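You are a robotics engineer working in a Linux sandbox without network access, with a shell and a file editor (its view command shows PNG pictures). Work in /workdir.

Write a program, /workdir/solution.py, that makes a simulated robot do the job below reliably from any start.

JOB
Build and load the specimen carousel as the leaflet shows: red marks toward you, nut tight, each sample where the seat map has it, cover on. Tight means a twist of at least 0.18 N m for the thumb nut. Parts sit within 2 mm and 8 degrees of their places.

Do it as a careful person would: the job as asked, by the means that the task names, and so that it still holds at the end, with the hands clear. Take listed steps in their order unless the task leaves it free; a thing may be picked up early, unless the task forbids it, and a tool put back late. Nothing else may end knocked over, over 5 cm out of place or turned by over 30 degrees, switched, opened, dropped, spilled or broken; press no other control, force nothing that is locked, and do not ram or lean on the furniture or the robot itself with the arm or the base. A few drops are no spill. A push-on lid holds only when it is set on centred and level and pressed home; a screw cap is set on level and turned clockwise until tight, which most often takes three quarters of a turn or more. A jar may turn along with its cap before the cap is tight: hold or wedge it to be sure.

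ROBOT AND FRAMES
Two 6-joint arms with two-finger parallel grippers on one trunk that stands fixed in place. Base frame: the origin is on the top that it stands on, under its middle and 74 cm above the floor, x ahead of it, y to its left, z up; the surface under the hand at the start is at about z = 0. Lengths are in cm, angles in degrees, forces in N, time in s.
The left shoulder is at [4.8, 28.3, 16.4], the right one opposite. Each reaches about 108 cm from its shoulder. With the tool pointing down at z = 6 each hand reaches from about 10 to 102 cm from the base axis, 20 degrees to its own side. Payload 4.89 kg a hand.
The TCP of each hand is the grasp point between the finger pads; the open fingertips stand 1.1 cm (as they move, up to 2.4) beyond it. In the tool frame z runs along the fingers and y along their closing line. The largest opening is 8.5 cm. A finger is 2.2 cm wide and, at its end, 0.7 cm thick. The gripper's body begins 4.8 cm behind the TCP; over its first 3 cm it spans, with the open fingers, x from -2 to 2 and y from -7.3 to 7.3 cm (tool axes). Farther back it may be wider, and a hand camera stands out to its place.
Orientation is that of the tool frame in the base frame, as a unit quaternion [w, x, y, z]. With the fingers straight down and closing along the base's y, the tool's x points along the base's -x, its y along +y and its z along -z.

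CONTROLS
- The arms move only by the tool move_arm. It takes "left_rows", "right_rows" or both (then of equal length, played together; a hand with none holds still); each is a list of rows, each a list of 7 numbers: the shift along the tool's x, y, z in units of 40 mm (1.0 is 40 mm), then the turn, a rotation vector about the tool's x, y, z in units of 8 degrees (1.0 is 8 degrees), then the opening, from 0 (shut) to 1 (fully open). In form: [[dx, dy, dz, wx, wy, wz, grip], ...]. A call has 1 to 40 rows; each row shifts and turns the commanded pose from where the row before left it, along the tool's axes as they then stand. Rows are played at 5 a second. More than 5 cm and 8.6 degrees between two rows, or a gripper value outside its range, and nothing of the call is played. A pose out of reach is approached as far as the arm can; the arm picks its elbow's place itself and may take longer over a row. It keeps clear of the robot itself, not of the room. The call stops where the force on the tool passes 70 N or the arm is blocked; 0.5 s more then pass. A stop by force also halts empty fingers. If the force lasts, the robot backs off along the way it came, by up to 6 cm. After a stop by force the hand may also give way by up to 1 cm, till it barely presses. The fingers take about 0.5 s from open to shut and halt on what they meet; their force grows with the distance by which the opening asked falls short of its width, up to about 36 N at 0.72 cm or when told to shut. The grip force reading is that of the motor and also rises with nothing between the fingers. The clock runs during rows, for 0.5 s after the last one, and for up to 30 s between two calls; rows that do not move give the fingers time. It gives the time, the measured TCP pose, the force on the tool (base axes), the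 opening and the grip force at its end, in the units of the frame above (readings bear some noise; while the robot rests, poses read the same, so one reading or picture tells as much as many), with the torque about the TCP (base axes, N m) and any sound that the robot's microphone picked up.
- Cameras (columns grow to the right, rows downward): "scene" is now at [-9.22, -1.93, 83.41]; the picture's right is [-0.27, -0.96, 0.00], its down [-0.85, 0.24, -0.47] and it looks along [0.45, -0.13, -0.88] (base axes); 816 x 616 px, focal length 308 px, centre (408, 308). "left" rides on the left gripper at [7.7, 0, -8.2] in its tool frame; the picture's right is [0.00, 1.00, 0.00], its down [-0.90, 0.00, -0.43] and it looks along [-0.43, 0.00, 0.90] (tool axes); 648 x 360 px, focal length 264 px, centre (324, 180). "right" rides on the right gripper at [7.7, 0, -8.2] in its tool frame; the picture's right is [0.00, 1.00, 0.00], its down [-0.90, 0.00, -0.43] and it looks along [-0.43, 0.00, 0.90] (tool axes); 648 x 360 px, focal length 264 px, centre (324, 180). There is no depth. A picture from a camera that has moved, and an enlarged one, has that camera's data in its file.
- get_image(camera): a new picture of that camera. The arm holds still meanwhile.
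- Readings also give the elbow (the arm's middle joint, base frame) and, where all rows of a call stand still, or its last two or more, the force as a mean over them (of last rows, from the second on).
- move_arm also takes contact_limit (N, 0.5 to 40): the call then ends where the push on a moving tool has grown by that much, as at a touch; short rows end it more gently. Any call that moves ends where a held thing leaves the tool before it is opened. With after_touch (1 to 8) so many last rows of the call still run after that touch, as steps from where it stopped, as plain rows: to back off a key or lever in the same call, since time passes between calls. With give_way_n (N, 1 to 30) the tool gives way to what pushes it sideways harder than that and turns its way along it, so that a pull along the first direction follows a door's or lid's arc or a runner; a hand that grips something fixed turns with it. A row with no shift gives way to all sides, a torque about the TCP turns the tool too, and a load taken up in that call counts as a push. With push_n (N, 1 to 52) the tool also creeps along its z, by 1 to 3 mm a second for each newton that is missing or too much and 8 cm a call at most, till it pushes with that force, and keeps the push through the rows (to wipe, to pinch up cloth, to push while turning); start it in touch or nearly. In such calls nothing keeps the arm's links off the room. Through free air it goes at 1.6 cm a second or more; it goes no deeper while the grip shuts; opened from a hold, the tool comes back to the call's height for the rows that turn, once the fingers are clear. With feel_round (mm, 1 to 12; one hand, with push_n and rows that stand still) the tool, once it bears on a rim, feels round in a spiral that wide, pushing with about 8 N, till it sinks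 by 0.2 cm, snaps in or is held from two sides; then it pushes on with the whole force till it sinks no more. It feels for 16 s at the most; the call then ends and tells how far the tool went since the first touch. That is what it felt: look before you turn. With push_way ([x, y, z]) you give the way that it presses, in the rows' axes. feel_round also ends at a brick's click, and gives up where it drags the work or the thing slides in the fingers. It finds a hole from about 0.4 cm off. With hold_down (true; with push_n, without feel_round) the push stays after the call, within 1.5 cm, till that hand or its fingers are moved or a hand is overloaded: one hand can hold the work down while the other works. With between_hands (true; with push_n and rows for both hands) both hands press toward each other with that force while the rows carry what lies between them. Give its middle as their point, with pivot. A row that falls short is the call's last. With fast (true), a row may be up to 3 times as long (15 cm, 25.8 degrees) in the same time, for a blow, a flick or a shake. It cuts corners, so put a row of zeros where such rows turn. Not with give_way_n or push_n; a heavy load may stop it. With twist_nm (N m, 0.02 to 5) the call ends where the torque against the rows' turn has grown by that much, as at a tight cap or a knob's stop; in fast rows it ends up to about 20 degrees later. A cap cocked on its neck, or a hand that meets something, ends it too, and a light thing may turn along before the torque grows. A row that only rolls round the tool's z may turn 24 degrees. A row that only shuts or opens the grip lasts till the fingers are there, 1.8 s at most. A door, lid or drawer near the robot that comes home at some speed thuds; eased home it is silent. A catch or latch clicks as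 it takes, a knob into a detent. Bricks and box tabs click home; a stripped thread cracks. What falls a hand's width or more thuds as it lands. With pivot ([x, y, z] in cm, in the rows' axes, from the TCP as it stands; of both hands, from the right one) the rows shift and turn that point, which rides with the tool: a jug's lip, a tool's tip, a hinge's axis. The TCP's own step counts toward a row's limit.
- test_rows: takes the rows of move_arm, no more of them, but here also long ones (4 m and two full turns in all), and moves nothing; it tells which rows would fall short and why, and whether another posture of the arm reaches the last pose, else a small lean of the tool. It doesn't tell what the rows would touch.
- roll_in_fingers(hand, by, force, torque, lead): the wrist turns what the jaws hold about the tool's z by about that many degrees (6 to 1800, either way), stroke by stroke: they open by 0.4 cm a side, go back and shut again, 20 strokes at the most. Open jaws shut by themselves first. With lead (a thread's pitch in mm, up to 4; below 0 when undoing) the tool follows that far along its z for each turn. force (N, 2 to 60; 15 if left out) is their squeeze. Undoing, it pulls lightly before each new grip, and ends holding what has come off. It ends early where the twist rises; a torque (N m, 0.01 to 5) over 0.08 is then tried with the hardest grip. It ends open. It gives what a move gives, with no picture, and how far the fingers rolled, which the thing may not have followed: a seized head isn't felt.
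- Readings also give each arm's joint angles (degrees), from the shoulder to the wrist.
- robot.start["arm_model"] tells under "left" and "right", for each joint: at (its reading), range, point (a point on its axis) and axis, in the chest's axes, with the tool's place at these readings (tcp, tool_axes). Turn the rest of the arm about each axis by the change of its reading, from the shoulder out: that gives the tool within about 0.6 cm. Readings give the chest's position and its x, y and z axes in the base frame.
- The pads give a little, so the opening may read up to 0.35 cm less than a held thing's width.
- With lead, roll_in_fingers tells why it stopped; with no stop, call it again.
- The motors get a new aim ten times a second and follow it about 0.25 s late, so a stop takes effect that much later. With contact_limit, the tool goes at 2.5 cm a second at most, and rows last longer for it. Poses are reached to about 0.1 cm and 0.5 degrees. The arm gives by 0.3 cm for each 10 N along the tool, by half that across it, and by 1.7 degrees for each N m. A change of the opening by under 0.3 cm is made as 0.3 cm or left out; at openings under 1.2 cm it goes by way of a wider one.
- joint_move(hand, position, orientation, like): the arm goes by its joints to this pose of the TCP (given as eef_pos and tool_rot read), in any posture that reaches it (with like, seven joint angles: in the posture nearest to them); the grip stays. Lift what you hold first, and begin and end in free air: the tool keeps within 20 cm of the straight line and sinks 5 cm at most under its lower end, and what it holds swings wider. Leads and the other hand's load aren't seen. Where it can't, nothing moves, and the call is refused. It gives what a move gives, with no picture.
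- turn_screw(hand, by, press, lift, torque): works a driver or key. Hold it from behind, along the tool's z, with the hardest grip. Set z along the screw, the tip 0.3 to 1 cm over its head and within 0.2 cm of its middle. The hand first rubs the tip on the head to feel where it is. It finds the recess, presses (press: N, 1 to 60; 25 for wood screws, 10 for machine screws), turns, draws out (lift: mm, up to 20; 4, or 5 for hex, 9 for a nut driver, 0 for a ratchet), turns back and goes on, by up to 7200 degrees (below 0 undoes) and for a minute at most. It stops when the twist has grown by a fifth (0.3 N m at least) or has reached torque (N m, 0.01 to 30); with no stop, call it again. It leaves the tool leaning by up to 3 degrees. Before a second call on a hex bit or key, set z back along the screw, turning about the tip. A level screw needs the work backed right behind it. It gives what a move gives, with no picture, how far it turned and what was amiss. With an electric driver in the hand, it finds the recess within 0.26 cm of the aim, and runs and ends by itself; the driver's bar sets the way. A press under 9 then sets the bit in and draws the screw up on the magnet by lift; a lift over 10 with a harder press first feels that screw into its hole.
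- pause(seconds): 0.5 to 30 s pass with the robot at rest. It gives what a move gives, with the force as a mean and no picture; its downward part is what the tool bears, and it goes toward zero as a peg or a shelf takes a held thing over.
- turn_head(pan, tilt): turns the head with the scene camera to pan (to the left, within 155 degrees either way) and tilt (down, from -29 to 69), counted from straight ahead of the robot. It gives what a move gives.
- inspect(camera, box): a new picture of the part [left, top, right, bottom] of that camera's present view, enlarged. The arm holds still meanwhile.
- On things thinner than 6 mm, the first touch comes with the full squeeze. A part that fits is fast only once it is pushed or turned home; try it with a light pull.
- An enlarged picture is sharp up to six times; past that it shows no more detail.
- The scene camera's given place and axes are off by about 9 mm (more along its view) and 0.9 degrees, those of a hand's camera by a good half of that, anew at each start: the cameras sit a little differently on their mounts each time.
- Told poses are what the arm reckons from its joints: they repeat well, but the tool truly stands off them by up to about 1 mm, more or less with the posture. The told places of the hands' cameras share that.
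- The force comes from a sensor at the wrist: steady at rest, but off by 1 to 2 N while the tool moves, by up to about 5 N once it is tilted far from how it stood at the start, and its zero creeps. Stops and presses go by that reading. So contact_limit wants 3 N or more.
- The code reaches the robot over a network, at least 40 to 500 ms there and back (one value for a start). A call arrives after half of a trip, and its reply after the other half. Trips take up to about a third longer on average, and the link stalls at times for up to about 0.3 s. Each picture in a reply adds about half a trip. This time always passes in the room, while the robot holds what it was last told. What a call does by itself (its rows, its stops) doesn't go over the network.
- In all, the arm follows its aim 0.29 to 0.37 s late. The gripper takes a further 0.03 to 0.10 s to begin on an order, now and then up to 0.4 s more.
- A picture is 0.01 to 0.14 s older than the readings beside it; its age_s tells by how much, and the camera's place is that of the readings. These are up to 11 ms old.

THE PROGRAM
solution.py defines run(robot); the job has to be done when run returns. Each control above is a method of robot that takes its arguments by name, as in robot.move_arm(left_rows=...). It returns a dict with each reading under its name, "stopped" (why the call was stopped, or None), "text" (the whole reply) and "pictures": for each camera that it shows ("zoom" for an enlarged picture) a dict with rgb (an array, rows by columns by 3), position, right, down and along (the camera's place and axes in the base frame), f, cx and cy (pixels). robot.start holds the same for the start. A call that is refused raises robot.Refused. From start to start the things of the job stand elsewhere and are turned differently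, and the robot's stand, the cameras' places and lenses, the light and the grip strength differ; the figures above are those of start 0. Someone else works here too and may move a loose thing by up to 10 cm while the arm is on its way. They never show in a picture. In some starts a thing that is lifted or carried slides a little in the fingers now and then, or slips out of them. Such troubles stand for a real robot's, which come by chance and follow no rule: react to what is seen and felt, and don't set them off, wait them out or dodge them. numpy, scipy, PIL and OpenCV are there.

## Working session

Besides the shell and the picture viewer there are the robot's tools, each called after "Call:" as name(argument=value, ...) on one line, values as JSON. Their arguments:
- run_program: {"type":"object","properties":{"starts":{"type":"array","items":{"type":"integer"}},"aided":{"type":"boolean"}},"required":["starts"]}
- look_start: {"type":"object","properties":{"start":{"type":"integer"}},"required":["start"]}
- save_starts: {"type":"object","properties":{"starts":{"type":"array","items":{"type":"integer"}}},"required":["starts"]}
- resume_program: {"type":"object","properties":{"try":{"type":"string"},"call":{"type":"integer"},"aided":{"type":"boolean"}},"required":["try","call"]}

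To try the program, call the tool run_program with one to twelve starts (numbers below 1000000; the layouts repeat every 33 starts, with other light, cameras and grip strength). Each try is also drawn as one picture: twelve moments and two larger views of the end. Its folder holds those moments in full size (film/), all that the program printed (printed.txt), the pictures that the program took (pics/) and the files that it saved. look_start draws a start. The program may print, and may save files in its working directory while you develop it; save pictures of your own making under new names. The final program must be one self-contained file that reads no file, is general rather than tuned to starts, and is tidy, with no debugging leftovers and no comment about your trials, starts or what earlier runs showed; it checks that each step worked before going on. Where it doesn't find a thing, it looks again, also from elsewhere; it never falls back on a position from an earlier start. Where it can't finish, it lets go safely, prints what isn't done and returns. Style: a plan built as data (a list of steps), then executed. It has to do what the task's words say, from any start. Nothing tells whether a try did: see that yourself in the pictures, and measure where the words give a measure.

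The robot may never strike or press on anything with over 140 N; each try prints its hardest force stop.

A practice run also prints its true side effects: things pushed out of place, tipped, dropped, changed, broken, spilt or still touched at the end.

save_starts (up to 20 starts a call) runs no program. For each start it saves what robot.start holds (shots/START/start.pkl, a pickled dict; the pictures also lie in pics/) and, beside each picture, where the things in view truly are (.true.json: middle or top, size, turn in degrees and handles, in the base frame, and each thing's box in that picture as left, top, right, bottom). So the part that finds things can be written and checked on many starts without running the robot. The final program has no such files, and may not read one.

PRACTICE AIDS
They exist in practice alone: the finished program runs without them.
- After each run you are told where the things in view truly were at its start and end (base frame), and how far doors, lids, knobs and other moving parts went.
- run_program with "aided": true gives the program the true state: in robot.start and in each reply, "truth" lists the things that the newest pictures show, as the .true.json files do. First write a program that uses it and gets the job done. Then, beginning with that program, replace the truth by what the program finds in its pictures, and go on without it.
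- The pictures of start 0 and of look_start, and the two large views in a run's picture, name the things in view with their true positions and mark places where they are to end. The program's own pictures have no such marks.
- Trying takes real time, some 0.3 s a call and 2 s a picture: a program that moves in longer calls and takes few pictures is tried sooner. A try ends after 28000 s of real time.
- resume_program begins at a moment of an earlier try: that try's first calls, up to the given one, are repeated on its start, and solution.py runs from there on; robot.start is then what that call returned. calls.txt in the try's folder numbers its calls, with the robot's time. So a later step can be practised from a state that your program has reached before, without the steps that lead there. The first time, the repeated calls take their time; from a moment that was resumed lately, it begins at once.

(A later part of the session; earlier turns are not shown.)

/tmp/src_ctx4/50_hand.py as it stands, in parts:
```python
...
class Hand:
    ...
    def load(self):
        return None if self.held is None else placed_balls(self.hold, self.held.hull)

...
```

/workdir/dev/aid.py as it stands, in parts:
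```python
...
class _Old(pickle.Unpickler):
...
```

```bash
cd /workdir; cat src/30_view.py src/65_plan_view.py src/75_survey.py
```

```text
# ---------------------------------------------------------------- fitting shapes to pictures

CHANCE = 0.4    # how well a wrong edge may seem to be borne out


class View:
    """A picture with its pinhole camera. The mount corrects the camera's told pose."""

    def __init__(self, picture):
        self.rgb = picture["rgb"]
        axes = np.array([picture["right"], picture["down"], picture["along"]], float).T
        self.told = pose_of(picture["position"], Rotation.from_matrix(axes).as_matrix())
        self.mount, self.cast = np.eye(4), np.ones(3)
        self.f = float(picture["f"])
        self.centre = np.array([picture["cx"], picture["cy"]], float) - 0.5
        self.size = np.array(self.rgb.shape[1::-1])
        self.blockers, self.balls = [], np.zeros((0, 4))
        self.blurs = {}

    def behind(self, blockers):
        """The same view with more things in the way."""
        view = copy.copy(self)
        view.blockers = self.blockers + blockers
        return view

    @property
    def pose(self):
        return self.told @ self.mount

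    @property
    def eye(self):
        return self.pose[:3, 3]

    def project(self, points):
        local = place(inverse(self.pose), points)
        return self.centre + self.f * local[..., :2] / np.maximum(local[..., 2:], 1e-3)

    def scale(self, point):
        """Pixels to a cm at that point."""
        return self.f / np.maximum(place(inverse(self.pose), point)[..., 2], 1e-3)

    def on_level(self, pixels, z):
        flat = (np.asarray(pixels, float) - self.centre) / self.f
        rays = np.concatenate([flat, np.ones_like(flat[..., :1])], -1) @ self.pose[:3, :3].T
        return self.eye + rays * (z - self.eye[2]) / np.minimum(rays[..., 2:], -1e-3)

    def shows(self, points, margin=2.0):
        """Which points lie in the picture and behind none of the known blockers."""
        points = np.atleast_2d(points)
        pixels = self.project(points)
        clear = np.all((pixels >= margin) & (pixels <= self.size - 1 - margin), 1)
        if not clear.any():
            return clear
        eye, middle = self.eye, points[clear].mean(0)
        spread = np.linalg.norm(points[clear] - middle, axis=1).max()
        bounds = np.vstack([*(body.ball for body in self.blockers), self.balls])
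        near = segment_gaps(bounds[:, :3], eye, middle)[:, 0] < bounds[:, 3] + spread
        for body in compress(self.blockers, near):
            clear[clear] = ~body.hides(points[clear], eye)
        balls = self.balls[near[len(self.blockers):]]
        clear[clear] = np.all(segment_gaps(balls[:, :3], eye, points[clear]) > balls[:, 3:], 0)
        return clear

    def resolves(self, points):
        """Which points show from near and steeply enough to make out small things."""
        steep = unit(self.eye - points)[:, 2]
        return self.shows(points, 12) & (steep > 0.65) & (self.scale(points) * np.sqrt(np.abs(steep)) > 5)

    def resolves_round(self, points, radius):
        return np.all([self.resolves(points + [*offset, 0]) for offset in circle(radius, 6)], 0)

    def read(self, pixels, blur=0.7):
        """Colours at pixel positions, given as an array of rows by columns by 2."""
        level = max(0, round(2 * math.log2(blur / 0.7)))
        if level not in self.blurs:
            self.blurs[level] = cv2.GaussianBlur(np.float32(self.rgb), (0, 0), 0.7 * 2 ** (level / 2))
        return cv2.remap(self.blurs[level], pixels.astype(np.float32), None, cv2.INTER_LINEAR,
                         borderMode=cv2.BORDER_REPLICATE)

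    def colours(self, points, blur=0.7):
        return self.read(self.project(points)[None], blur)[0]

    def plan_view(self, cells):
        """The colours of a grid's cells, and which of them show."""
        return self.read(self.project(cells)), self.shows(cells.reshape(-1, 3)).reshape(cells.shape[:2])

    def visible_edges(self, shape, pose):
        points, tangents = shape.edges(place(inverse(pose), self.eye))
        points, tangents = place(pose, points), tangents @ pose[:3, :3].T
        seen = self.shows(points)
        return points[seen], tangents[seen]

    def match(self, points, tangents, reach):
        """For each edge point: its normal in the picture, the way to the nearest clear edge, and that edge's strength."""
        pixels = self.project(points)
        along = unit(self.project(points + 0.01 * tangents) - pixels)
        normals = along[:, ::-1] * [1, -1]
        step = max(0.5, reach / 10)
        offsets = np.arange(-12, 13) * step
        across = pixels[:, None] + normals[:, None] * offsets[:, None]
        profile = sum(self.read(across + along[:, None] * side * max(1.0, step), 0.8 * step)
                      for side in (-1.5, 0, 1.5)) / 3
        profile = profile * 8 / np.sqrt(profile.mean(1, keepdims=True) + 4)
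        slope = np.linalg.norm(profile[:, 2:] - profile[:, :-2], axis=2) / min(2 * step, 2.0)
        before, here, after = slope[:, :-2], slope[:, 1:-1], slope[:, 2:]
        merit = np.where((here >= before) & (here > after), np.sqrt(here), 0)
        merit = merit * np.exp(-0.5 * (offsets[2:-2] / (0.6 * reach)) ** 2)
        rows, best = np.arange(len(points)), merit.argmax(1)
        before, here, after = before[rows, best], here[rows, best], after[rows, best]
        fraction = np.clip(0.5 * (before - after) / np.minimum(before - 2 * here + after, -1e-6), -1, 1)
        strength = np.where(merit[rows, best] > 0, here ** 2 / (here ** 2 + 16), 0)
        return normals, offsets[2:-2][best] + fraction * step, strength

    def slopes(self, points, normals):
        """How far each edge point moves along its normal in the picture for a shift of the point."""
        local = place(inverse(self.pose), points)
        inward = -np.sum(normals * local[:, :2], 1) / local[:, 2]
        return (np.c_[normals, inward] * (self.f / local[:, 2:])) @ self.pose[:3, :3].T


def edge_terms(view, shape, pose, reach):
    """Weighted least-squares rows that pull the shape's edges onto the picture's."""
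    points, tangents = view.visible_edges(shape, pose)
    if len(points) < 5:
        return np.zeros((0, 3)), np.zeros((0, 3)), np.zeros(0)
    pixels = max(2.0, reach * view.scale(pose[:3, 3]))
    normals, offsets, strength = view.match(points, tangents, pixels)
    spread = pixels / 2.5
    weights = np.sqrt(strength) / (1 + (offsets / (1.3 * spread)) ** 2) / spread
    return points, view.slopes(points, normals) * weights[:, None], offsets * weights


def edge_marks(view, shape, pose, tolerance):
    """For each visible edge point, how well the picture bears it out: from 0 to 1."""
    points, tangents = view.visible_edges(shape, pose)
    if len(points) < 5:
        return np.zeros(0)
    pixels = max(1.0, tolerance * view.scale(pose[:3, 3]))
    _, offsets, strength = view.match(points, tangents, 2.5 * pixels)
    return strength * np.exp(-0.5 * (offsets / pixels) ** 2)


def agreement(view, shape, pose, tolerance=0.03):
    """The share of the shape's visible edges that the picture bears out."""
    marks = edge_marks(view, shape, pose, tolerance)
    return float(marks.sum() / max(len(marks), 30))


def evidence(view, shape, pose):
    """The length of edge that the pose explains, less a price for all that it claims."""
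    return float(np.sum(edge_marks(view, shape, pose, 0.03) - CHANCE) * shape.spacing)


def edge_field(colours, spread, wanted=True):
    """The edges in a picture, spread over so many pixels: strength times the cosine and sine of twice the direction."""
    shades = 16 * np.sqrt(colours + 4)
    across, down = (cv2.Sobel(shades, -1, *order, scale=1 / 8) for order in ((1, 0), (0, 1)))
    field = np.sum((across + 1j * down) ** 2, 2)
    power, way = np.abs(field), np.exp(0.5j * np.angle(field))
    pixels, step = np.dstack(np.indices(power.shape)[::-1]), np.dstack([way.real, way.imag])
    beside = [cv2.remap(power, np.float32(pixels + side * step), None, cv2.INTER_LINEAR) for side in (-1, 1)]
    field *= wanted * (power >= np.maximum(*beside)) / (power + 16)
    return cv2.GaussianBlur(np.float32(np.dstack([field.real, field.imag]) * 2.5 * spread), (0, 0), spread)


def correlate(field, offsets, directions, half):
    """For each place at least half a stencil inside the field: how many of the edge points round it lie on edges."""
    columns, rows = np.clip(np.rint(offsets) + half, 0, 2 * half).astype(int).T
    doubled = (unit(directions) @ [1j, -1]) ** 2
    stencil = np.zeros((2 * half + 1, 2 * half + 1, 2), np.float32)
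    np.add.at(stencil, (rows, columns), np.c_[doubled.real, doubled.imag])
    return cv2.matchTemplate(field, stencil, cv2.TM_CCORR)


def search(view, shape, poses, reach, tolerance):
    """The one of the poses whose edges the picture bears out best, once slid on its level by up to reach."""
    middle = np.mean([place(pose, shape.middle) for pose in poses], 0)
    centre, stride = view.project(middle), max(1.0, tolerance * view.scale(middle) / 1.2)
    scale = view.scale(middle) / stride
    half = int(1.3 * scale * np.linalg.norm(shape.points - shape.middle, axis=1).max()) + 2
    slack = int(reach * scale) + 1
    window = np.dstack(np.indices([2 * (half + slack) + 1] * 2)[::-1]) - half - slack
    field = edge_field(view.read(centre + window * stride, 0.6 * stride), 1.2)
    best, found = -np.inf, poses[0]
    for pose in poses:
        points, tangents = view.visible_edges(shape, pose)
        if len(points) < 5:
            continue
        pixels = view.project(points)
        scores = correlate(field, (pixels - centre) / stride, view.project(points + 0.01 * tangents) - pixels, half)
        _, score, _, at = cv2.minMaxLoc(scores - CHANCE * len(points))
        if score > best:
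            anchor = points.mean(0)
            moved = view.on_level(view.project(anchor) + np.subtract(at, slack) * stride, anchor[2])
            best, found = score, shifted(pose, moved - anchor)
    return found


def fit(view, shape, pose, reach, shift=(1, 1, 0.001), swing=(0.01, 0.01, 30), finest=0.02):
    """Moves the pose till the shape's edges lie on the picture's.

    shift and swing say how far the first pose may be off, along and about the base's axes."""
    stiffness = 1 / np.r_[shift, np.radians(swing)] ** 2
    moved = np.zeros(6)
    rounds = int(2.5 * math.log2(max(reach / finest, 1.0))) + 3
    for span in np.maximum(reach * 0.5 ** (np.arange(rounds) / 2.5), finest):
        middle = place(pose, shape.middle)
        points, slopes, offsets = edge_terms(view, shape, pose, span)
        rows = np.c_[slopes, np.cross(points - middle, slopes)]
        step = np.linalg.solve(np.diag(stiffness) + rows.T @ rows, rows.T @ offsets - stiffness * moved)
        moved += step
        pose = shifted(swung(pose, middle, turn(np.degrees(step[3:]))), step[:3])
    return pose


def spot_stand(view, guess):
    """The stand's pose as this one view shows it, whatever the camera's error."""
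    along = unit(guess[:3, 3] - view.eye)
    for reach, depths, yaws in ((2.5, (-1, 0, 1), (-3, 0, 3)), (0.6, np.arange(-1.5, 1.6, 0.5), (-1.5, 0, 1.5))):
        poses = [shifted(guess @ upright((0, 0, 0), yaw), along * depth) for depth in depths for yaw in yaws]
        guess = search(view, STAND.shape, poses, reach, 0.1)
    return fit(view, STAND.shape, guess, 0.3, (1, 1, 1), (1, 1, 3), 0.03)


def calibrate(sights, stand):
    """The camera's mount and the stand's pose that agree with all sights: pairs of a view and the stand as it shows it."""
    marks = []
    for view, seen in sights:
        points = view.visible_edges(STAND.shape, seen)[0][::4]
        marks.append((view, place(inverse(seen), points), place(inverse(view.pose), points)))

    def unpack(x):
        return pose_of(x[:3], turn(x[3:6])), stand @ upright([*x[6:8], 0], x[8])

    def misses(x):
        mount, pose = unpack(x)
        parts = [x / 20]
        for view, points, seen in marks:
            local = place(inverse(view.told @ mount) @ pose, points)
            parts.append(np.ravel(local[:, :2] * seen[:, 2:] / local[:, 2:] - seen[:, :2]))
        return np.concatenate(parts)

    return unpack(least_squares(misses, np.zeros(9)).x)
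# ---------------------------------------------------------------- the table from above

def grid(middle, half, step, z=0.0):
    """Level cells round the middle, as an array of rows by columns by 3."""
    x, y = (at + step * np.arange(-int(far / step), int(far / step) + 1) for at, far in zip(middle, half))
    return np.dstack([*np.meshgrid(x, y, indexing="ij"), np.full((len(x), len(y)), z)])


def work_area(stand, step):
    """The cells of the table that the parts may lie on."""
    return grid(place(stand, [3, 2.5, 0]), (30, 54), step)


def table_colour(view, stand):
    colours, seen = view.plan_view(grid(place(stand, [0, 0, 0]), (18, 40), 2))
    return np.median(colours[seen], axis=0) if seen.any() else np.full(3, 128.0)


def contrast(colours, ground):
    """How the colours differ from the ground in tint and in brightness."""
    ratio = np.log((colours + 8.0) / (ground + 8.0))
    shade = ratio.mean(-1)
    return ratio - shade[..., None], shade


def paper(colours, table):
    """How much the colours look like paper. Black says nothing, since it may be print or a finger."""
    tint, shade = contrast(colours, table)
    return np.where(shade < -1.1, np.nan, np.minimum((tint[..., 2] - tint[..., 0]) / 0.2, (shade + 0.7) / 0.3))


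def blue(colours, _):
    return 3 * (colours[..., 2] - colours[..., 0]) / (colours[..., 2] + colours[..., 0] + 40)


def match_pattern(sights, cells, measure, inside, outside, yaws):
    """The pose among the cells at which the measure holds at the inside points and not at the outside ones.

    The sights are pairs of a view and the table's colour in it."""
    step = cells[1, 0, 0] - cells[0, 0, 0]
    rows, columns = cells.shape[:2]
    spare = int(np.linalg.norm(outside[:, :2], axis=1).max() / step) + 2
    wider = grid(cells.mean((0, 1)), (np.array([rows, columns]) // 2 + spare + 0.5) * step, step)
    fields = {}
    for z in {*inside[:, 2], *outside[:, 2]}:
        least = np.full(wider.shape[:2], np.nan)
        for view, table in sights:
            colours, seen = view.plan_view(wider + UP * z)
            least[seen] = np.fmin(least, measure(colours, table))[seen]
        fields[z] = cv2.GaussianBlur(np.nan_to_num(np.clip(least, 0, 1), nan=0.5), (0, 0), 0.8)
    scores = np.zeros((len(yaws), rows, columns))
    for score, yaw in zip(scores, yaws):
        for points, sign in ((inside, 1), (outside, -1)):
            for (row, column), z in zip(np.rint(points @ turn(UP, yaw)[:2].T / step).astype(int) + spare, points[:, 2]):
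                score += fields[z][row:row + rows, column:column + columns] * (sign / len(points))
    index, row, column = np.unravel_index(scores.argmax(), scores.shape)
    return upright(cells[row, column], yaws[index])


def frame_points(half, z):
    """Points along the sides of a rectangle."""
    corners = rectangle(*half)
    flat = np.vstack([np.linspace(a, b, 11)[1:-1] for a, b in zip(corners, np.roll(corners, -1, 0))])
    return np.c_[flat, np.full(len(flat), z)]


def find_plate(views, cells):
    """Where the stand's blue plate lies."""
    inside, outside = (frame_points(np.add(STAND_HALF, rim), STAND_PLATE) for rim in (-1, 1))
    return match_pattern([(view, None) for view in views], cells, blue, inside, outside, np.arange(0, 180, 5))


def find_boards(views, stand):
    """The leaflet and, to its left, the seat map, which stand behind the stand and face it."""
    sights = [(view, table_colour(view, stand)) for view in views]
    return {board: match_pattern(sights, grid(place(stand, [29, left, 0]), (10, 18), 0.5), paper, board.rim(0.8),
                                 np.vstack([board.rim(-0.8), board.rim(-2.5)]), yaw_of(stand) + np.arange(-24, 25, 2))
            for board, left in zip(BOARDS, (-13, 28))}


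PLAN_STEP = 0.2
SMALL_THING = Shape(0.1).ring(0.8, 1.7).ring(1.0, 1.7).ring(1.25, 1.7)


class Plan:
    """A view laid flat over the table, without the edges of the things already known."""

    def __init__(self, view, cells):
        self.view, self.cells, self.fields = view, cells, {}
        self.fresh = np.ones(view.rgb.shape[:2], np.uint8)

    def erase(self, shape, pose):
        radius = max(2, round(0.35 * float(self.view.scale(pose[:3, 3]))))
        for pixel in np.rint(self.view.project(self.view.visible_edges(shape, pose)[0])).astype(int):
            cv2.circle(self.fresh, pixel.tolist(), radius, 0, -1)
        self.fields = {}

    def field(self, z):
        if z not in self.fields:
            colours, seen = self.view.plan_view(self.cells + UP * z)
            fresh = cv2.remap(self.fresh, np.float32(self.view.project(self.cells + UP * z)), None, cv2.INTER_NEAREST)
            self.fields[z] = edge_field(colours, 1.0, cv2.erode(np.uint8(seen), np.ones((5, 5))) & fresh)
        return self.fields[z]

    def spots(self, shape, period, floor, count):
        """Where the shape's level edges are borne out best: pairs of a score and the shape's middle."""
        flat = np.abs(shape.tangents[:, 2]) < 0.1
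        points, tangents = shape.points[flat], shape.tangents[flat]
        levels = np.round(points[:, 2] * 2.5) / 2.5
        half = int(np.linalg.norm(points[:, :2], axis=1).max() / PLAN_STEP) + 1
        fields = {z: np.pad(self.field(z + floor), [(half, half)] * 2 + [(0, 0)]) for z in set(levels)
                  if np.mean(levels == z) > 0.1}
        scores = 0
        for yaw in np.arange(0, period or 1, 4):
            to_plan = turn(UP, yaw)[1::-1].T
            scores = np.maximum(scores, sum(
                correlate(field, points[levels == z] @ to_plan / PLAN_STEP, tangents[levels == z] @ to_plan, half)
                for z, field in fields.items()) / len(points))
        found = []
        for _ in range(count):
            _, score, _, at = cv2.minMaxLoc(scores)
            found.append((score, self.cells[at[::-1]] + UP * floor + shape.middle))
            cv2.circle(scores, at, half, 0, -1)
        return found
# ---------------------------------------------------------------- getting to know the table

LOOKOUTS = [([50, -22, 50], 90), ([35, -22, 50], 90), ([65, -22, 45], 90)]
SURVEY_OPENING = 2.0


def find_stand(cell):
    """Looks down from high up with both hands till the stand is found; gives each hand's whole and enlarged view."""
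    for hand in cell.hands:
        hand.opening = SURVEY_OPENING
        hand.move(lifted(hand.pose, max(1.0, 40 - hand.pose[2, 3])), 4.4)
    for point, yaw in LOOKOUTS:
        for hand in cell.hands:
            mirror = MIRROR[hand.side]
            cell.travel(hand, mirror @ pose_of(point, tool_down(yaw, -8)) @ mirror)
        wholes = [cell.furnished(hand, hand.picture()) for hand in cell.hands]
        rough = find_plate(wholes, grid((50, 0), (45, 40), 0.5))
        views = [cell.look_at(hand, STAND.outside(rough), 1.5) for hand in cell.hands]
        fits = [(view, spot_stand(view, rough @ upright((0, 0, 0), flip))) for view in views for flip in (0, 180)]
        view, pose = max(fits, key=lambda entry: evidence(entry[0], STAND.shape, entry[1]))
        front, back = (evidence(view, STAND.shape, turned) for turned in spun(pose, 180))
        if agreement(view, STAND.shape, pose) > 0.55 and front > back + 2:
            cell.where[STAND] = upright(pose[:3, 3] * [1, 1, 0], yaw_of(pose))
            return wholes, views
    raise Trouble("the stand isn't to be seen")


def calibrate_camera(cell, hand, far_view):
    """Finds how the hand's camera sits on its mount, and its colour cast, from views of the stand."""
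    marks, views, sights, eyes = STAND.outside(cell.where[STAND]), [far_view], [], []
    while views or len(eyes) < 7:
        if not views:
            cell.face(marks, 21, [hand], eyes[-3:])
            views.append(cell.look_at(hand, marks, 1.5))
            eyes.append(views[0].eye)
        view = views.pop()
        seen = spot_stand(view, cell.where[STAND])
        if agreement(view, STAND.shape, seen) > 0.55:
            sights.append((view, seen))
        if len(sights) == 4:
            hand.mount[:], cell.where[STAND] = calibrate(sights, cell.where[STAND])
            table = table_colour(hand.picture(), cell.where[STAND])
            hand.cast[:] = np.exp(contrast(table, TABLE_COLOUR)[0])
            return
    raise Trouble("the stand doesn't show clearly enough")


def survey(cell):
    """Finds the stand and the boards, and how the cameras sit."""
    cell.where, cell.unknown = {}, [Solid.standing(pose_of([70, 0, 0]), 0, 27, (44, 50))]
    wholes, far_views = find_stand(cell)
    cell.where.update(find_boards(wholes, cell.where[STAND]))
    cell.unknown = [Solid.standing(np.eye(4), 0, 6, (200, 200)), *beyond_boards(cell.where[STAND])]
    for hand, view in zip(cell.hands, far_views):
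        calibrate_camera(cell, hand, view)
    cell.where.update(find_boards(wholes, cell.where[STAND]))


def find_parts(cell):
    explore(cell, cell.where[STAND][:3, 3], (32, 60))
    cell.unknown = beyond_boards(cell.where[STAND])
```

```bash
cd /workdir; cat dev/aid.py dev/wrap.py dev/stress.py dev/odd.py dev/vs.py; ls runs | tail; ls runs/056_start46 | head -20
```

```text
"""helpers for aided experiments (run inside the sim)"""
import sys; sys.path.insert(0,'/workdir/dev')
from sol import *
import json,pickle,time
np.set_printoptions(suppress=True,precision=3,linewidth=170)
NAMES={'stage':SHUTTLE,'height':SLEEVE,'stub':TURRET,'thumb':NUT,'dust':COVER,'beam':SAMPLES[0],**{k.name:k for k in SAMPLES[1:]}}
def kind_of(t):
    return RACK if 'stor' in t['name'] else NAMES.get(t['name'].split()[0])
def truth_poses(things):
    out={}
    for t in things:
        k=kind_of(t)
        if k: out[k]=upright([*t['centre'][:2],t['foot_top_z'][0]],t['yaw']+90)
    return out
def savev(view,name,items=(),extra=None):
    im=view.rgb.astype(np.uint8)[...,::-1].copy(); cv2.imwrite(name+'.png',im)
    pickle.dump(dict(cast=view.cast,told=view.told,mount=view.mount,f=view.f,centre=view.centre,convex=[(b.normals,b.offsets,b.ball) for b in view.blockers],balls=view.balls,extra=extra),open(name+'.pkl','wb'))
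    if items:
        for shape,pose in items:
            P,T=view.visible_edges(shape,pose)
            for u in view.project(P): cv2.circle(im,tuple(int(round(a*16)) for a in u),12,(0,255,0),-1,cv2.LINE_AA,4)
        cv2.imwrite(name+'_o.png',im)
class _Old(pickle.Unpickler):
    def find_class(s,m,n):
        return type('S',(),{}) if n=='Shape' else super().find_class(m,n)
def loadv(name):
    name=name[:-4] if name[-4:] in('.png','.pkl') else name
    d=_Old(open(name+'.pkl','rb')).load()
    v=View(dict(rgb=cv2.imread(name+'.png')[...,::-1].copy(),right=d['told'][:3,0],down=d['told'][:3,1],along=d['told'][:3,2],position=d['told'][:3,3],f=d['f'],cx=d['centre'][0]+.5,cy=d['centre'][1]+.5))
    v.mount=d['mount']; v.cast=d.get('cast',np.ones(3))
    if 'convex' in d: v.blockers=[Convex(*b) for b in d['convex']]; v.balls=d['balls']
    else: v.blockers=[Convex(p[:,:3],p[:,3],np.array([0,0,0,15.])).placed(pose,.05) for sh,pose in d['blockers'] for p in sh.planes]
    v.extra=d['extra']; return v
def show(p): return f"{p[:3,3]} yaw {yaw_of(p):.1f} tilt {tilt_of(p):.1f}"

def hook(owner,name,after):
    """calls after(result,*args) after each call of owner.name"""
    f=getattr(owner,name)
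    def g(*a,**k):
        r=f(*a,**k); after(r,*a,**k); return r
    setattr(owner,name,g)

ALLK={k.name:k for k in (STAND,RACK,*PARTS)}; ALLK.update({'leaflet':LEAFLET,'seat map':SEAT_MAP}); KNAME={k:n for n,k in ALLK.items()}
def dump_state(c,name):
    hands=[{k:(KNAME.get(v) if k=='held' else {**v,'rgb':v['rgb']*0} if k=='lens' else v) for k,v in vars(h).items() if k!='robot'} for h in c.hands]
    import gzip
    pickle.dump(dict(hands=hands,where={KNAME[k]:p for k,p in c.where.items()},mounted=[KNAME[k] for k in c.mounted],last_seen={KNAME[k]:p for k,p in c.last_seen.items()},
        misfits={KNAME[k]:{KNAME[a]:b for a,b in m.items()} for k,m in c.misfits.items()},setbacks=c.setbacks,unknown=[(u.pose,u.half,u.radius) for u in c.unknown]),gzip.open(name,'wb'))
def load_state(name):
    import gzip
    from fake import Fake
    d=pickle.load(gzip.open(name,'rb')); R=Fake(0); Fake.get_image=lambda s,camera:{'pictures':{camera:next(v for k,v in s.start['pictures'].items() if k!='scene')}}
    c=Cell(R)
    for h,v in zip(c.hands,d['hands']): vars(h).update(v); h.held=ALLK.get(h.held); R.st.update({h.side+'_eef_pos':h.pose[:3,3],h.side+'_tool_rot':np.roll(Rotation.from_matrix(h.pose[:3,:3]).as_quat(),1),h.side+'_width':h.width,h.side+'_joint angles':np.insert(h.joints,2,0)})
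    c.where={ALLK[k]:p for k,p in d['where'].items()}; c.mounted=[ALLK[k] for k in d['mounted']]; c.last_seen={ALLK[k]:p for k,p in d['last_seen'].items()}
    c.misfits={ALLK[k]:{ALLK[a]:b for a,b in m.items()} for k,m in d['misfits'].items()}; c.setbacks=d['setbacks']; c.unknown=[Solid(*u) for u in d['unknown']]
    return c
"""runs the built program with logging hooks"""
import sys; sys.path.insert(0,'/workdir/dev')
from aid import *
import sol,traceback
def go(robot,setup=None):
    S=dict(n=0,t=0,calls=0,cell=None)
    LOG=open('log.txt','w')
    def log(*a): print(f"[{S['t']:.0f}]",*a,file=LOG,flush=True)
    sol.print=lambda m: (log('##',m),m.startswith('Done') or print(f"[{S['t']:.0f}]",m.replace('Setback: ','')[:90]))
    def sv(view,tag,**extra): S['n']+=1; nm=f"v{S['n']:03d}_{tag.replace(' ','')[:12]}"; savev(view,nm,extra=dict(extra,side=S.get('side'),t=S['t'],truth=S.get('truth'))); return nm
    f_ins=robot.inspect
    def ins(**k):
        r=f_ins(**k); S['truth']=T=r.get('truth')
        for t in (T.get('things') if isinstance(T,dict) else T) or ():
            if t['name']=='thumb nut' and t['centre'][2]>8 and t['yaw']!=S.get('ny'): S['ny']=t['yaw']; log('TRUE nut',t['yaw'],t['centre'],[u['yaw'] for u in (T.get('things') if isinstance(T,dict) else T) if 'turret' in u['name']])
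        return r
    robot.inspect=ins
    def rd(r,h,reply):
        S['t']=reply.get('time_s',S['t'])
        S['reply']=reply
        if h.stopped and 'changed by as much' not in h.stopped[:400]: log('STOP',h.side,h.stopped[:170],'w',h.width)
        for k,v in reply.items():
            if 'sound' in k and v: log('SOUND',v)
    hook(sol.Hand,'read',rd)
    def cv(r,cell,hand,kind,pose,border): S['view']=r; S['cell']=cell; S['side']=hand.side
    hook(sol,'close_view',cv)
    def rel(kind,a,b):
        o=inverse(b)@spun_like(a,b,kind.period); return f"d {(a[:3,3]-b[:3,3]).round(2)} r {turn_vector(o[:3,:3]).round(1)}"
    def ms(r,cell,hand,kind,guess,lean=0):
        nm=sv(S['view'],'m'+kind.name,kind=kind.name,guess=guess,pose=r)
        log('measure',nm,'NONE' if r is None else rel(kind,r,guess)+f" ag {agreement(S['view'],kind.shape,r):.2f}")
    hook(sol,'measure',ms)
    f_hold=sol.measure_hold
    def mh(cell,hand):
        g=hand.pose@hand.hold; k=hand.held
        try: f_hold(cell,hand)
        finally:
            p=hand.pose@hand.hold; nm=sv(S['view'],'h'+k.name,kind=k.name,guess=g,pose=p,tool=hand.pose); o=inverse(hand.pose)
            log('hold',nm,'tool-frame',rel(k,o@p,o@g),f"ag {agreement(S['view'],k.shape,p):.2f} w {hand.width}")
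    sol.measure_hold=mh
    f_ex=sol.examine
    def ex(cell,hand,kind):
        g=cell.where[kind]; S['f']=None; f_ex(cell,hand,kind); p=cell.where.get(kind); nm=sv(S['view'],'e'+kind.name,kind=kind.name,guess=g,pose=p); f=S['f']
        log('examine',nm,'GONE' if p is None else rel(kind,p,g)+f" ag {agreement(S['view'],kind.shape,p):.2f} tilt {tilt_of(p):.0f}",'' if f is None else ' '.join(f'{k.name[:4]}:{m:.1f}' for k,m in sorted(f.misfits.items(),key=lambda e:e[1])[:2]))
    sol.examine=ex
    def fd(r,f,cell,view,point,reach):
        S['f']=f
        if reach>1: sv(view,'z',point=point,middle=f.middle,clarity=f.clarity,misfits={k.name:m for k,m in f.misfits.items()},poses={k.name:m for k,m in f.poses.items()})
    hook(sol.Finding,'__init__',fd)
    hook(sol.Plan,'__init__',lambda r,p,view,cells: sv(view,'w'))
    f_pick=sol.approach
    def pk(cell,m):
        S['cell']=cell; p=cell.where[m.kind]
        log('MOVE',m.kind.name,m.hand.side,m.kind.middle(p).round(1),f"tilt {tilt_of(p):.0f} pitch {m.grip.pitch:.0f} cost {m.grip.cost:.1f} ->",m.place.onto.name if m.place.onto else m.place.pose[:3,3].round(0)); return f_pick(cell,m)
    sol.approach=pk
    def wr(r,h,way): log('WRIGGLED way',np.round(way,2),'at',h.pose[:3,3].round(2),'w',h.width,'F',h.force,[(t['name'][:8],t['centre'],t['yaw']) for t in (lambda T:(T.get('things') if isinstance(T,dict) else T) or ())(robot.get_image(camera=h.side).get('truth')) if t['name'][:7] in('sulphur','rhodoni','stub st') and (t['centre'][2]>1.5 or 'stor' in t['name'])])
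    hook(sol,'wriggle',wr)
    hook(sol,'lower',lambda r,hand,tool,force: log(f'lower {r:.2f} xy',(hand.pose[:2,3]-tool[:2,3]).round(2),'F',hand.force))
    f_press=sol.Hand.press
    def pr(h,force,**o): a=h.pose; f_press(h,force,**o); log('PRESS',force,o,(h.pose[:3,3]-a[:3,3]).round(2),h.force)
    sol.Hand.press=pr
    f_exp=sol.explore
    def exl(cell,around,spread):
        wanted=cell.missing(); S['cell']=cell; log('explore',[k.name for k in wanted][:3],np.round(around,1)); f_exp(cell,around,spread)
        log('found',[(k.name,k.middle(cell.where[k]).round(1).tolist(),round(tilt_of(cell.where[k]))) for k in wanted if len(wanted)<4 or tilt_of(cell.where[k])>5])
    sol.explore=exl
    hook(sol.Cell,'__init__',lambda r,c,robot: S.update(cell=c))
    def tr(self,*a):
        Exception.__init__(self,*a)
        if S['cell']: dump_state(S['cell'],f"st_{S['t']:.0f}.pkl")
    sol.Trouble.__init__=tr
    t0=time.process_time()
    try: (setup or sol.run)(robot)
    except Exception: print('CRASH',traceback.format_exc())
    if S['cell']: pickle.dump({getattr(k,'name',None) or ('leaflet' if k is LEAFLET else 'seat map'):p for k,p in S['cell'].where.items()},open('where.pkl','wb'))
    print('END cpu %.0f t %.0f'%(time.process_time()-t0,S['t']))
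"""practice only: opens the fingers during carries to test the recovery"""
from wrap import *
import wrap,random,os
def stress(robot,counts,chance,setup=None):
    rnd=random.Random(os.getcwd()); left=dict(counts); A=dict(armed=False)
    f_put=sol.put
    def put(cell,hand,spot):
        k=hand.held
        if spot.onto and spot.onto is not sol.RACK and (left.get(k.name,0)>0 or k.is_sample and rnd.random()<chance): left[k.name]=left.get(k.name,0)-1; A['armed']=True
        try: f_put(cell,hand,spot)
        finally: A['armed']=False
    sol.put=put
    f_follow=sol.Hand.follow
    def follow(h,path,**o):
        if A['armed'] and h.held and len(path)>3:
            A['armed']=False; i=rnd.randrange(1,min(len(path)-1,14)); rows=h.rows(path[:i+3])
            for r in rows[i:]: r[6]=min(1,(h.width+1.2)/8.5)
            h.send(rows); h.set_opening(0); sol.print(f'Done DROP {h.held.name} row {i}/{len(path)} at {path[i][:3,3].round()}'); h.check_hold(); return False
        return f_follow(h,path,**o)
    sol.Hand.follow=follow
    go(robot,setup)
"""odd.py RUN.. : the unusual lines of the logs"""
import sys,glob,re
for a in sys.argv[1:]:
  for d in sorted(glob.glob(f'/workdir/runs/{a}*')):
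    print('==',d.split('/')[-1]); L=open(d+'/log.txt').read().replace('\n  ',' ').splitlines(); last=None; n=0
    for l in L:
        odd=False; ag=re.search(r'ag (\S+)',l); dd=re.search(r' d \[(.*?)\] r \[(.*?)\]',l)
        if ' MOVE ' in l: key=l.split()[2:4]; odd=key==last and False; last=key; mv=l
        if any(w in l for w in ('GONE','NONE','feel_round','SOUND','Setback','Not done')) or ('found' in l and '[]' not in l): odd=True
        if 'STOP' in l and 'torque asked' not in l and 'sank' not in l: odd=True
        if ag and float(ag[1])<(.5 if any(w in l for w in('cover','turret')) else .58): odd=True
        if dd:
            D=[abs(float(x)) for x in dd[1].split()]; R=[abs(float(x)) for x in dd[2].split()]
            if 'examine' in l: odd|=max(D)>.45
            elif 'hold' in l: odd|=max(D)>.25 or max(R)>6
            elif re.search(r'_m(turret|stand|rack|shuttle)',l): odd|=max(D)>.3 or max(R)>3
            else: odd|=max(D)>.14 or max(R)>4.5
        if ' lower ' in l: h=float(l.split()[2]); odd|=h>.2 and 'nut' not in mv or h>.9
        if odd:
            n+=1
            if n<22: print(re.sub(r' +',' ',l).replace('tool-frame ','')[:150])
    if n>=22: print('...',n)
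"""vs.py RUN size zoom cols [-n] prefixes...: crops round the thing, with overlay unless -n"""
from dbg import *
K={k.name:k for k in [STAND,RACK,*PARTS]}
run,size,zoom,cols=sys.argv[1],int(sys.argv[2]),float(sys.argv[3]),int(sys.argv[4]); A=sys.argv[5:]; plain='-n' in A; ims=[]
for a in A:
    if a[0]=='-': continue
    for f in sorted(glob.glob(f'/workdir/runs/{run}/v{int(a):03d}_*.pkl' if a.isdigit() else f'/workdir/runs/{run}/v*_{a}*.pkl')):
        v=loadv(f); e=v.extra; k=K[e['kind']]; p=e['guess'] if e['pose'] is None or gap(e['pose'][:3,3],e['guess'][:3,3])>3 else e['pose']
        ims.append(label(overlay(v,[] if plain else [(k.shape,p)],(k.middle(p),size,size),zoom),os.path.basename(f)[:-4]))
mont(ims,cols)
054_start63
054_start64
055_start38
055_start45
055_start48
055_start52
056_start38
056_start46
056_start48
056_start52
calls.txt
film
film.png
log.txt
pics
printed.txt
solution.py
st_1008.pkl
st_1153.pkl
st_1158.pkl
st_1163.pkl
st_1168.pkl
st_1173.pkl
st_1178.pkl
st_1182.pkl
st_1187.pkl
st_1192.pkl
st_1197.pkl
st_1202.pkl
st_208.pkl
```

```bash
cd /workdir/dev; export OMP_NUM_THREADS=1; cat > /tmp/tr.py <<'E'
import sys,glob,pickle
sys.path.insert(0,'/workdir/dev')
from aid import *
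from aid import _Old
run,names=sys.argv[1],sys.argv[2:]
last={}
for f in sorted(glob.glob(f'/workdir/runs/{run}/v*.pkl')):
    e=_Old(open(f,'rb')).load()['extra']; T=e.get('truth')
    T=(T.get('things') if isinstance(T,dict) else T) or ()
    for t in T:
        for n in names:
            if t['name'].startswith(n):
                c=np.array(t['centre'])
                if n not in last or np.linalg.norm(c-last[n])>1: print(f.split('/')[-1][:-4],e['t'],n,t['centre'],t.get('size'),t.get('foot_top_z'))
                last[n]=c
E
python3 /tmp/tr.py 056_start46 beam azur; echo; python3 /tmp/tr.py 056_start48 beam; echo; python3 /tmp/tr.py 056_start52 alum carn; grep -n "DROP\|explore\|found" ../runs/056_start46/log.txt | tail -20; grep -n "DROP\|explore\|found" ../runs/056_start48/log.txt | tail -8;  grep -n "DROP\|explore\|found" ../runs/056_start52/log.txt | tail -8
```

```text
v001_w 51.4 beam [83.2, 4.6, 1.0] [1.9, 1.9, 2.0] [0.0, 2.1]
v001_w 51.4 azur [84.6, 11.4, 1.0] [1.9, 1.9, 2.0] [0.0, 2.1]
v059_eturret 380.4 beam [83.0, 0.2, -2.1] [1.9, 1.9, 2.0] [-3.2, -0.9]
v059_eturret 380.4 azur [74.8, 21.4, 0.9] [1.9, 1.9, 2.0] [-0.5, 2.4]
v061_hturret 401.2 beam [82.5, -1.0, -1.9] [1.9, 1.9, 2.0] [-3.1, -0.8]
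v065_ethumbnut 445.4 beam [82.2, -3.6, -1.9] [1.9, 1.9, 2.0] [-3.0, -0.8]
v067_z 463.4 beam [82.3, -4.7, -1.9] [1.9, 1.9, 2.0] [-3.1, -0.8]
v070_ethumbnut 507.3 beam [83.4, -7.0, -2.1] [1.9, 1.9, 2.0] [-3.2, -0.9]
v071_ethumbnut 528.7 beam [84.3, -7.9, -2.1] [1.9, 1.9, 2.0] [-3.2, -0.9]
v072_ethumbnut 550.3 beam [85.4, -8.7, -1.9] [1.9, 1.9, 2.0] [-3.0, -0.8]
v073_ethumbnut 574.1 beam [86.7, -9.2, -2.1] [1.9, 1.9, 2.0] [-3.2, -0.9]
v074_ethumbnut 597.1 beam [88.0, -9.5, -2.1] [1.9, 1.9, 2.0] [-3.2, -1.0]
v076_ethumbnut 626.1 beam [89.7, -9.5, -1.9] [1.9, 1.9, 2.0] [-3.1, -0.8]
v078_ethumbnut 655.9 beam [91.4, -8.9, -2.1] [1.9, 1.9, 2.0] [-3.2, -1.0]
v079_ethumbnut 676.8 beam [92.5, -8.3, -2.1] [1.9, 1.9, 2.0] [-3.2, -0.9]
v081_ethumbnut 706.5 beam [93.8, -7.1, -2.1] [1.9, 1.9, 2.0] [-3.2, -1.0]
v082_ethumbnut 726.8 beam [94.5, -6.1, -1.9] [1.9, 1.9, 2.0] [-3.1, -0.8]
v083_ethumbnut 749.0 beam [95.0, -4.8, -1.9] [1.9, 1.9, 2.0] [-3.0, -0.8]
v084_ethumbnut 771.7 beam [95.2, -3.5, -2.1] [1.9, 1.9, 2.0] [-3.2, -0.9]
v086_ethumbnut 805.4 beam [95.0, -1.5, -1.9] [1.9, 1.9, 2.0] [-3.0, -0.8]
v088_hthumbnut 827.1 beam [94.6, -0.3, -1.9] [1.9, 1.9, 2.0] [-3.0, -0.8]
v090_mthumbnut 1001.8 beam [80.0, 2.5, -1.9] [1.9, 1.9, 2.0] [-3.0, -0.8]
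v094_z 1024.6 beam [78.7, 2.9, -1.9] [1.9, 1.9, 2.0] [-3.0, -0.8]
v100_z 1052.9 beam [77.0, 3.0, -2.1] [1.9, 1.9, 2.0] [-3.2, -1.0]
v120_z 1126.9 beam [73.0, 1.3, -2.1] [1.9, 1.9, 2.0] [-3.2, -1.0]
v124_ebeamcurrent 1148.2 beam [72.2, 0.4, -1.9] [1.9, 1.9, 2.0] [-3.0, -0.8]

v001_w 50.2 beam [44.1, 9.9, 1.0] [1.9, 1.9, 2.0] [0.0, 2.1]
v059_z 668.3 beam [23.4, 3.1, 7.9] [1.9, 1.9, 2.0] [6.6, 9.1]
v071_ebeamcurrent 744.2 beam [30.4, -12.0, 1.0] [1.9, 1.9, 2.0] [-0.2, 2.2]
v074_z 785.9 beam [25.7, -20.6, -2.1] [1.9, 1.9, 2.0] [-3.1, -1.0]
v079_z 804.1 beam [25.3, -19.0, -1.9] [1.9, 1.9, 2.0] [-3.0, -0.9]
v083_z 822.7 beam [25.0, -17.3, -1.9] [1.9, 1.9, 2.0] [-3.0, -0.9]
v086_z 840.5 beam [24.9, -15.7, -1.9] [1.9, 1.9, 2.0] [-3.0, -0.9]
v091_z 869.4 beam [24.8, -13.0, -1.9] [1.9, 1.9, 2.0] [-3.0, -0.9]
v095_z 899.7 beam [25.0, -10.1, -2.1] [1.9, 1.9, 2.0] [-3.1, -1.0]
v100_z 924.2 beam [25.3, -7.8, -1.9] [1.9, 1.9, 2.0] [-3.0, -0.9]
v106_ebeamcurrent 985.7 beam [26.9, -2.4, -2.1] [1.9, 1.9, 2.0] [-3.1, -1.0]
v110_ebeamcurrent 1010.3 beam [27.8, -0.3, -2.1] [1.9, 1.9, 2.0] [-3.1, -1.0]
v114_z 1029.7 beam [28.7, 1.4, -1.9] [1.9, 1.9, 2.0] [-3.0, -0.9]
v123_z 1087.2 beam [31.9, 5.9, -1.9] [1.9, 1.9, 2.0] [-3.0, -0.9]
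v129_z 1113.8 beam [33.6, 7.7, -1.9] [1.9, 1.9, 2.0] [-3.0, -0.9]
v133_z 1144.7 beam [35.7, 9.6, -1.9] [1.9, 1.9, 2.0] [-3.0, -0.9]
v136_z 1155.9 beam [36.5, 10.2, -2.1] [1.9, 1.9, 2.0] [-3.1, -1.0]
v139_ebeamcurrent 1188.7 beam [39.0, 11.9, -2.1] [1.9, 1.9, 2.0] [-3.1, -1.0]
v152_z 1277.0 beam [46.7, 15.0, -1.9] [1.9, 1.9, 2.0] [-3.0, -0.9]
v155_z 1294.3 beam [48.2, 15.4, -1.9] [1.9, 1.9, 2.0] [-3.0, -0.9]
v159_z 1314.3 beam [50.1, 15.7, -1.9] [1.9, 1.9, 2.0] [-3.0, -0.9]
v164_ebeamcurrent 1355.0 beam [53.7, 15.9, -1.9] [1.9, 1.9, 2.0] [-3.0, -0.9]
v169_z 1381.8 beam [56.3, 15.8, -1.9] [1.9, 1.9, 2.0] [-3.0, -0.9]
v174_z 1416.7 beam [59.5, 15.4, -2.1] [1.9, 1.9, 2.0] [-3.1, -1.0]
v182_z 1488.1 beam [65.7, 13.5, -1.9] [1.9, 1.9, 2.0] [-3.1, -0.8]
v188_z 1534.0 beam [65.8, 15.8, -2.1] [1.9, 1.9, 2.0] [-3.2, -1.0]
v207_z 1608.2 beam [65.1, 20.1, -1.9] [1.9, 1.9, 2.0] [-3.0, -0.8]
v212_z 1635.2 beam [64.1, 21.4, -1.9] [1.9, 1.9, 2.0] [-3.0, -0.8]
v231_z 1782.1 beam [56.2, 22.9, -2.1] [1.9, 1.9, 2.0] [-3.2, -0.9]
v233_z 1811.9 beam [54.7, 21.8, -1.9] [1.9, 1.9, 2.0] [-3.1, -0.8]
v243_z 1869.4 beam [53.0, 18.9, -2.1] [1.9, 1.9, 2.0] [-3.2, -1.0]
v248_z 1901.3 beam [52.8, 17.0, -1.9] [1.9, 1.9, 2.0] [-3.0, -0.8]

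v001_w 48.3 alum [35.6, -14.5, 1.0] [1.9, 1.9, 2.0] [0.0, 2.1]
v001_w 48.3 carn [36.6, -3.3, 1.0] [1.9, 1.9, 2.0] [0.0, 2.1]
v067_z 690.1 alum [32.9, -10.7, 1.0] [1.9, 1.9, 2.0] [-0.3, 2.2]
v069_ealumina 725.3 alum [36.5, -20.0, 1.0] [1.9, 1.9, 2.0] [-0.3, 2.2]
v072_z 768.7 alum [38.9, -19.4, -1.9] [1.9, 1.9, 2.0] [-3.0, -0.9]
v075_z 785.4 alum [65.7, -18.9, -2.1] [1.9, 1.9, 2.0] [-3.1, -1.0]
v078_z 796.3 alum [65.4, -17.7, -2.0] [1.9, 1.9, 2.0] [-3.1, -1.0]
v083_z 812.1 alum [65.1, -15.9, -2.0] [1.9, 1.9, 2.0] [-3.1, -1.0]
v088_z 845.8 alum [64.2, -12.2, -2.1] [1.9, 1.9, 2.0] [-3.1, -1.0]
v091_z 863.6 alum [63.7, -10.3, -1.9] [1.9, 1.9, 2.0] [-3.0, -0.9]
v094_z 888.4 alum [65.3, -8.8, -2.0] [1.9, 1.9, 2.0] [-3.1, -0.8]
v095_z 888.4 alum [64.4, -5.4, -1.9] [1.9, 1.9, 2.0] [-3.0, -0.9]
v097_z 898.2 alum [58.5, 10.4, -2.1] [1.9, 1.9, 2.0] [-3.1, -1.0]
v098_z 898.2 alum [57.0, 14.9, -1.9] [1.9, 1.9, 2.0] [-3.0, -0.9]
v099_z 898.2 alum [55.5, 19.2, -2.1] [1.9, 1.9, 2.0] [-3.1, -1.0]
v100_ealumina 909.7 alum [51.9, 31.0, -1.9] [1.9, 1.9, 2.0] [-3.0, -0.9]
v101_ealumina 915.5 alum [48.5, 42.8, -1.9] [1.9, 1.9, 2.0] [-3.0, -0.9]
v102_ealumina 921.4 alum [47.0, 46.7, -1.9] [1.9, 1.9, 2.0] [-3.0, -0.9]
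v103_ealumina 927.2 alum [48.3, 34.6, -1.9] [1.9, 1.9, 2.0] [-3.0, -0.9]
v104_ealumina 933.1 alum [50.0, 22.5, -2.1] [1.9, 1.9, 2.0] [-3.2, -1.0]
v105_ealumina 939.0 alum [52.1, 10.4, -2.1] [1.9, 1.9, 2.0] [-3.2, -1.0]
v106_ealumina 944.5 alum [54.4, -0.9, -2.1] [1.9, 1.9, 2.0] [-3.2, -1.0]
v107_ealumina 949.7 alum [56.9, -11.5, -2.1] [1.9, 1.9, 2.0] [-3.2, -1.0]
v109_z 954.4 alum [59.9, -22.8, -1.9] [1.9, 1.9, 2.0] [-3.0, -0.9]
v110_z 954.4 alum [61.2, -27.3, -1.9] [1.9, 1.9, 2.0] [-3.0, -0.9]
v113_z 973.2 alum [65.4, -38.9, -2.1] [1.9, 1.9, 2.0] [-3.2, -1.0]
v116_z 983.5 alum [63.6, -17.2, -2.1] [1.9, 1.9, 2.0] [-3.2, -1.0]
v117_z 983.5 alum [63.4, -12.4, -2.1] [1.9, 1.9, 2.0] [-3.2, -1.0]
v122_z 1012.5 alum [63.0, 7.9, -2.1] [1.9, 1.9, 2.0] [-3.1, -1.0]
v129_z 1055.3 alum [61.6, 12.5, -2.1] [1.9, 1.9, 2.0] [-3.1, -1.0]
v131_z 1067.3 alum [61.2, 13.8, -1.9] [1.9, 1.9, 2.0] [-3.0, -0.9]
v135_z 1090.6 alum [60.3, 16.3, -2.1] [1.9, 1.9, 2.0] [-3.1, -1.0]
v150_ealumina 1144.7 alum [58.2, 21.8, -1.9] [1.9, 1.9, 2.0] [-3.0, -0.9]
v155_z 1177.1 alum [56.8, 25.2, -2.0] [1.9, 1.9, 2.0] [-3.1, -1.0]
v162_z 1219.1 alum [54.8, 29.5, -2.0] [1.9, 1.9, 2.0] [-3.1, -1.0]
v168_z 1253.2 alum [53.1, 32.9, -2.0] [1.9, 1.9, 2.0] [-3.1, -1.0]
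v173_z 1295.2 alum [50.9, 37.0, -1.9] [1.9, 1.9, 2.0] [-3.0, -0.9]
v177_z 1311.9 alum [49.9, 38.7, -1.9] [1.9, 1.9, 2.0] [-3.0, -0.9]
v185_z 1357.0 alum [47.3, 43.0, -2.1] [1.9, 1.9, 2.0] [-3.1, -1.0]
v187_z 1378.4 alum [46.0, 45.0, -2.0] [1.9, 1.9, 2.0] [-3.1, -1.0]
v190_z 1391.9 alum [45.2, 46.2, -1.9] [1.9, 1.9, 2.0] [-3.0, -0.9]
v193_z 1402.9 alum [44.5, 47.3, -2.1] [1.9, 1.9, 2.0] [-3.1, -1.0]
v205_z 1454.7 alum [65.6, 18.8, -2.1] [1.9, 1.9, 2.0] [-3.2, -1.0]
v206_z 1454.7 alum [65.1, 14.2, -1.9] [1.9, 1.9, 2.0] [-3.0, -0.9]
v210_z 1499.1 alum [60.6, -43.8, -2.1] [1.9, 1.9, 2.0] [-3.1, -1.0]
16:[208] ## Done DROP shuttle row 13/40 at [66. 16.  9.]
18:[209] explore ['shuttle'] [62.9 19.8  8.5]
19:[212] found [('shuttle', [61.3, 21.6, 2.8], 0)]
22:[230] ## Done DROP shuttle row 9/37 at [65. 17.  8.]
24:[232] explore ['shuttle'] [66.1 15.4  8.5]
25:[234] found [('shuttle', [64.8, 17.8, 2.8], 0)]
35:[289] ## Done DROP sleeve row 13/19 at [72.  2. 14.]
37:[290] explore ['sleeve'] [74.   4.2 13.8]
38:[292] found [('sleeve', [71.1, 0.8, 1.6], 0)]
48:[351] ## Done DROP turret row 10/16 at [83. 17. 12.]
50:[352] explore ['turret'] [82.7 11.3 13.2]
51:[354] found [('turret', [83.2, 19.0, 1.1], 0)]
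54:[372] ## Done DROP turret row 6/9 at [82.  7. 13.]
56:[373] explore ['turret'] [81.3  2.4 13.9]
57:[376] found [('turret', [82.2, 12.0, 1.8], 8)]
72:[459] ## Done DROP thumb nut row 9/11 at [75.  5. 13.]
74:[460] explore ['thumb nut'] [74.5  4.6 12.8]
75:[463] found [('thumb nut', [78.6, 1.9, 7.5], 180)]
139:[1008] explore ['beam current cup'] [83.3  4.7  1. ]
140:[1143] found [('beam current cup', [68.5, -17.6, 0.8], 47)]
121:[1189] explore ['beam current cup'] [37.3 23.1  0.9]
122:[1343] found [('beam current cup', [30.1, 10.5, 1.1], 108)]
130:[1366] explore ['beam current cup'] [30.6  9.7  1. ]
131:[1563] found [('beam current cup', [28.9, -0.8, 1.1], 108)]
135:[1570] explore ['beam current cup'] [28.9 -0.8  1.1]
136:[1740] ## Setback: not to be found: beam current cup
137:[1740] explore ['beam current cup'] [28.9 -0.8  1.1]
138:[1922] ## Setback: not to be found: beam current cup
110:[765] explore ['alumina'] [ 35.5 -20.4  13.6]
111:[898] found [('alumina', [26.6, -11.4, 2.2], 115)]
128:[950] explore ['alumina'] [ 27.3 -10.8   1.1]
129:[1117] found [('alumina', [40.8, -8.3, 1.0], 0)]
136:[1152] explore ['alumina'] [21.4 -3.9  0.9]
137:[1329] ## Setback: not to be found: alumina
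138:[1329] explore ['alumina'] [21.4 -3.9  0.9]
139:[1516] ## Setback: not to be found: alumina
```

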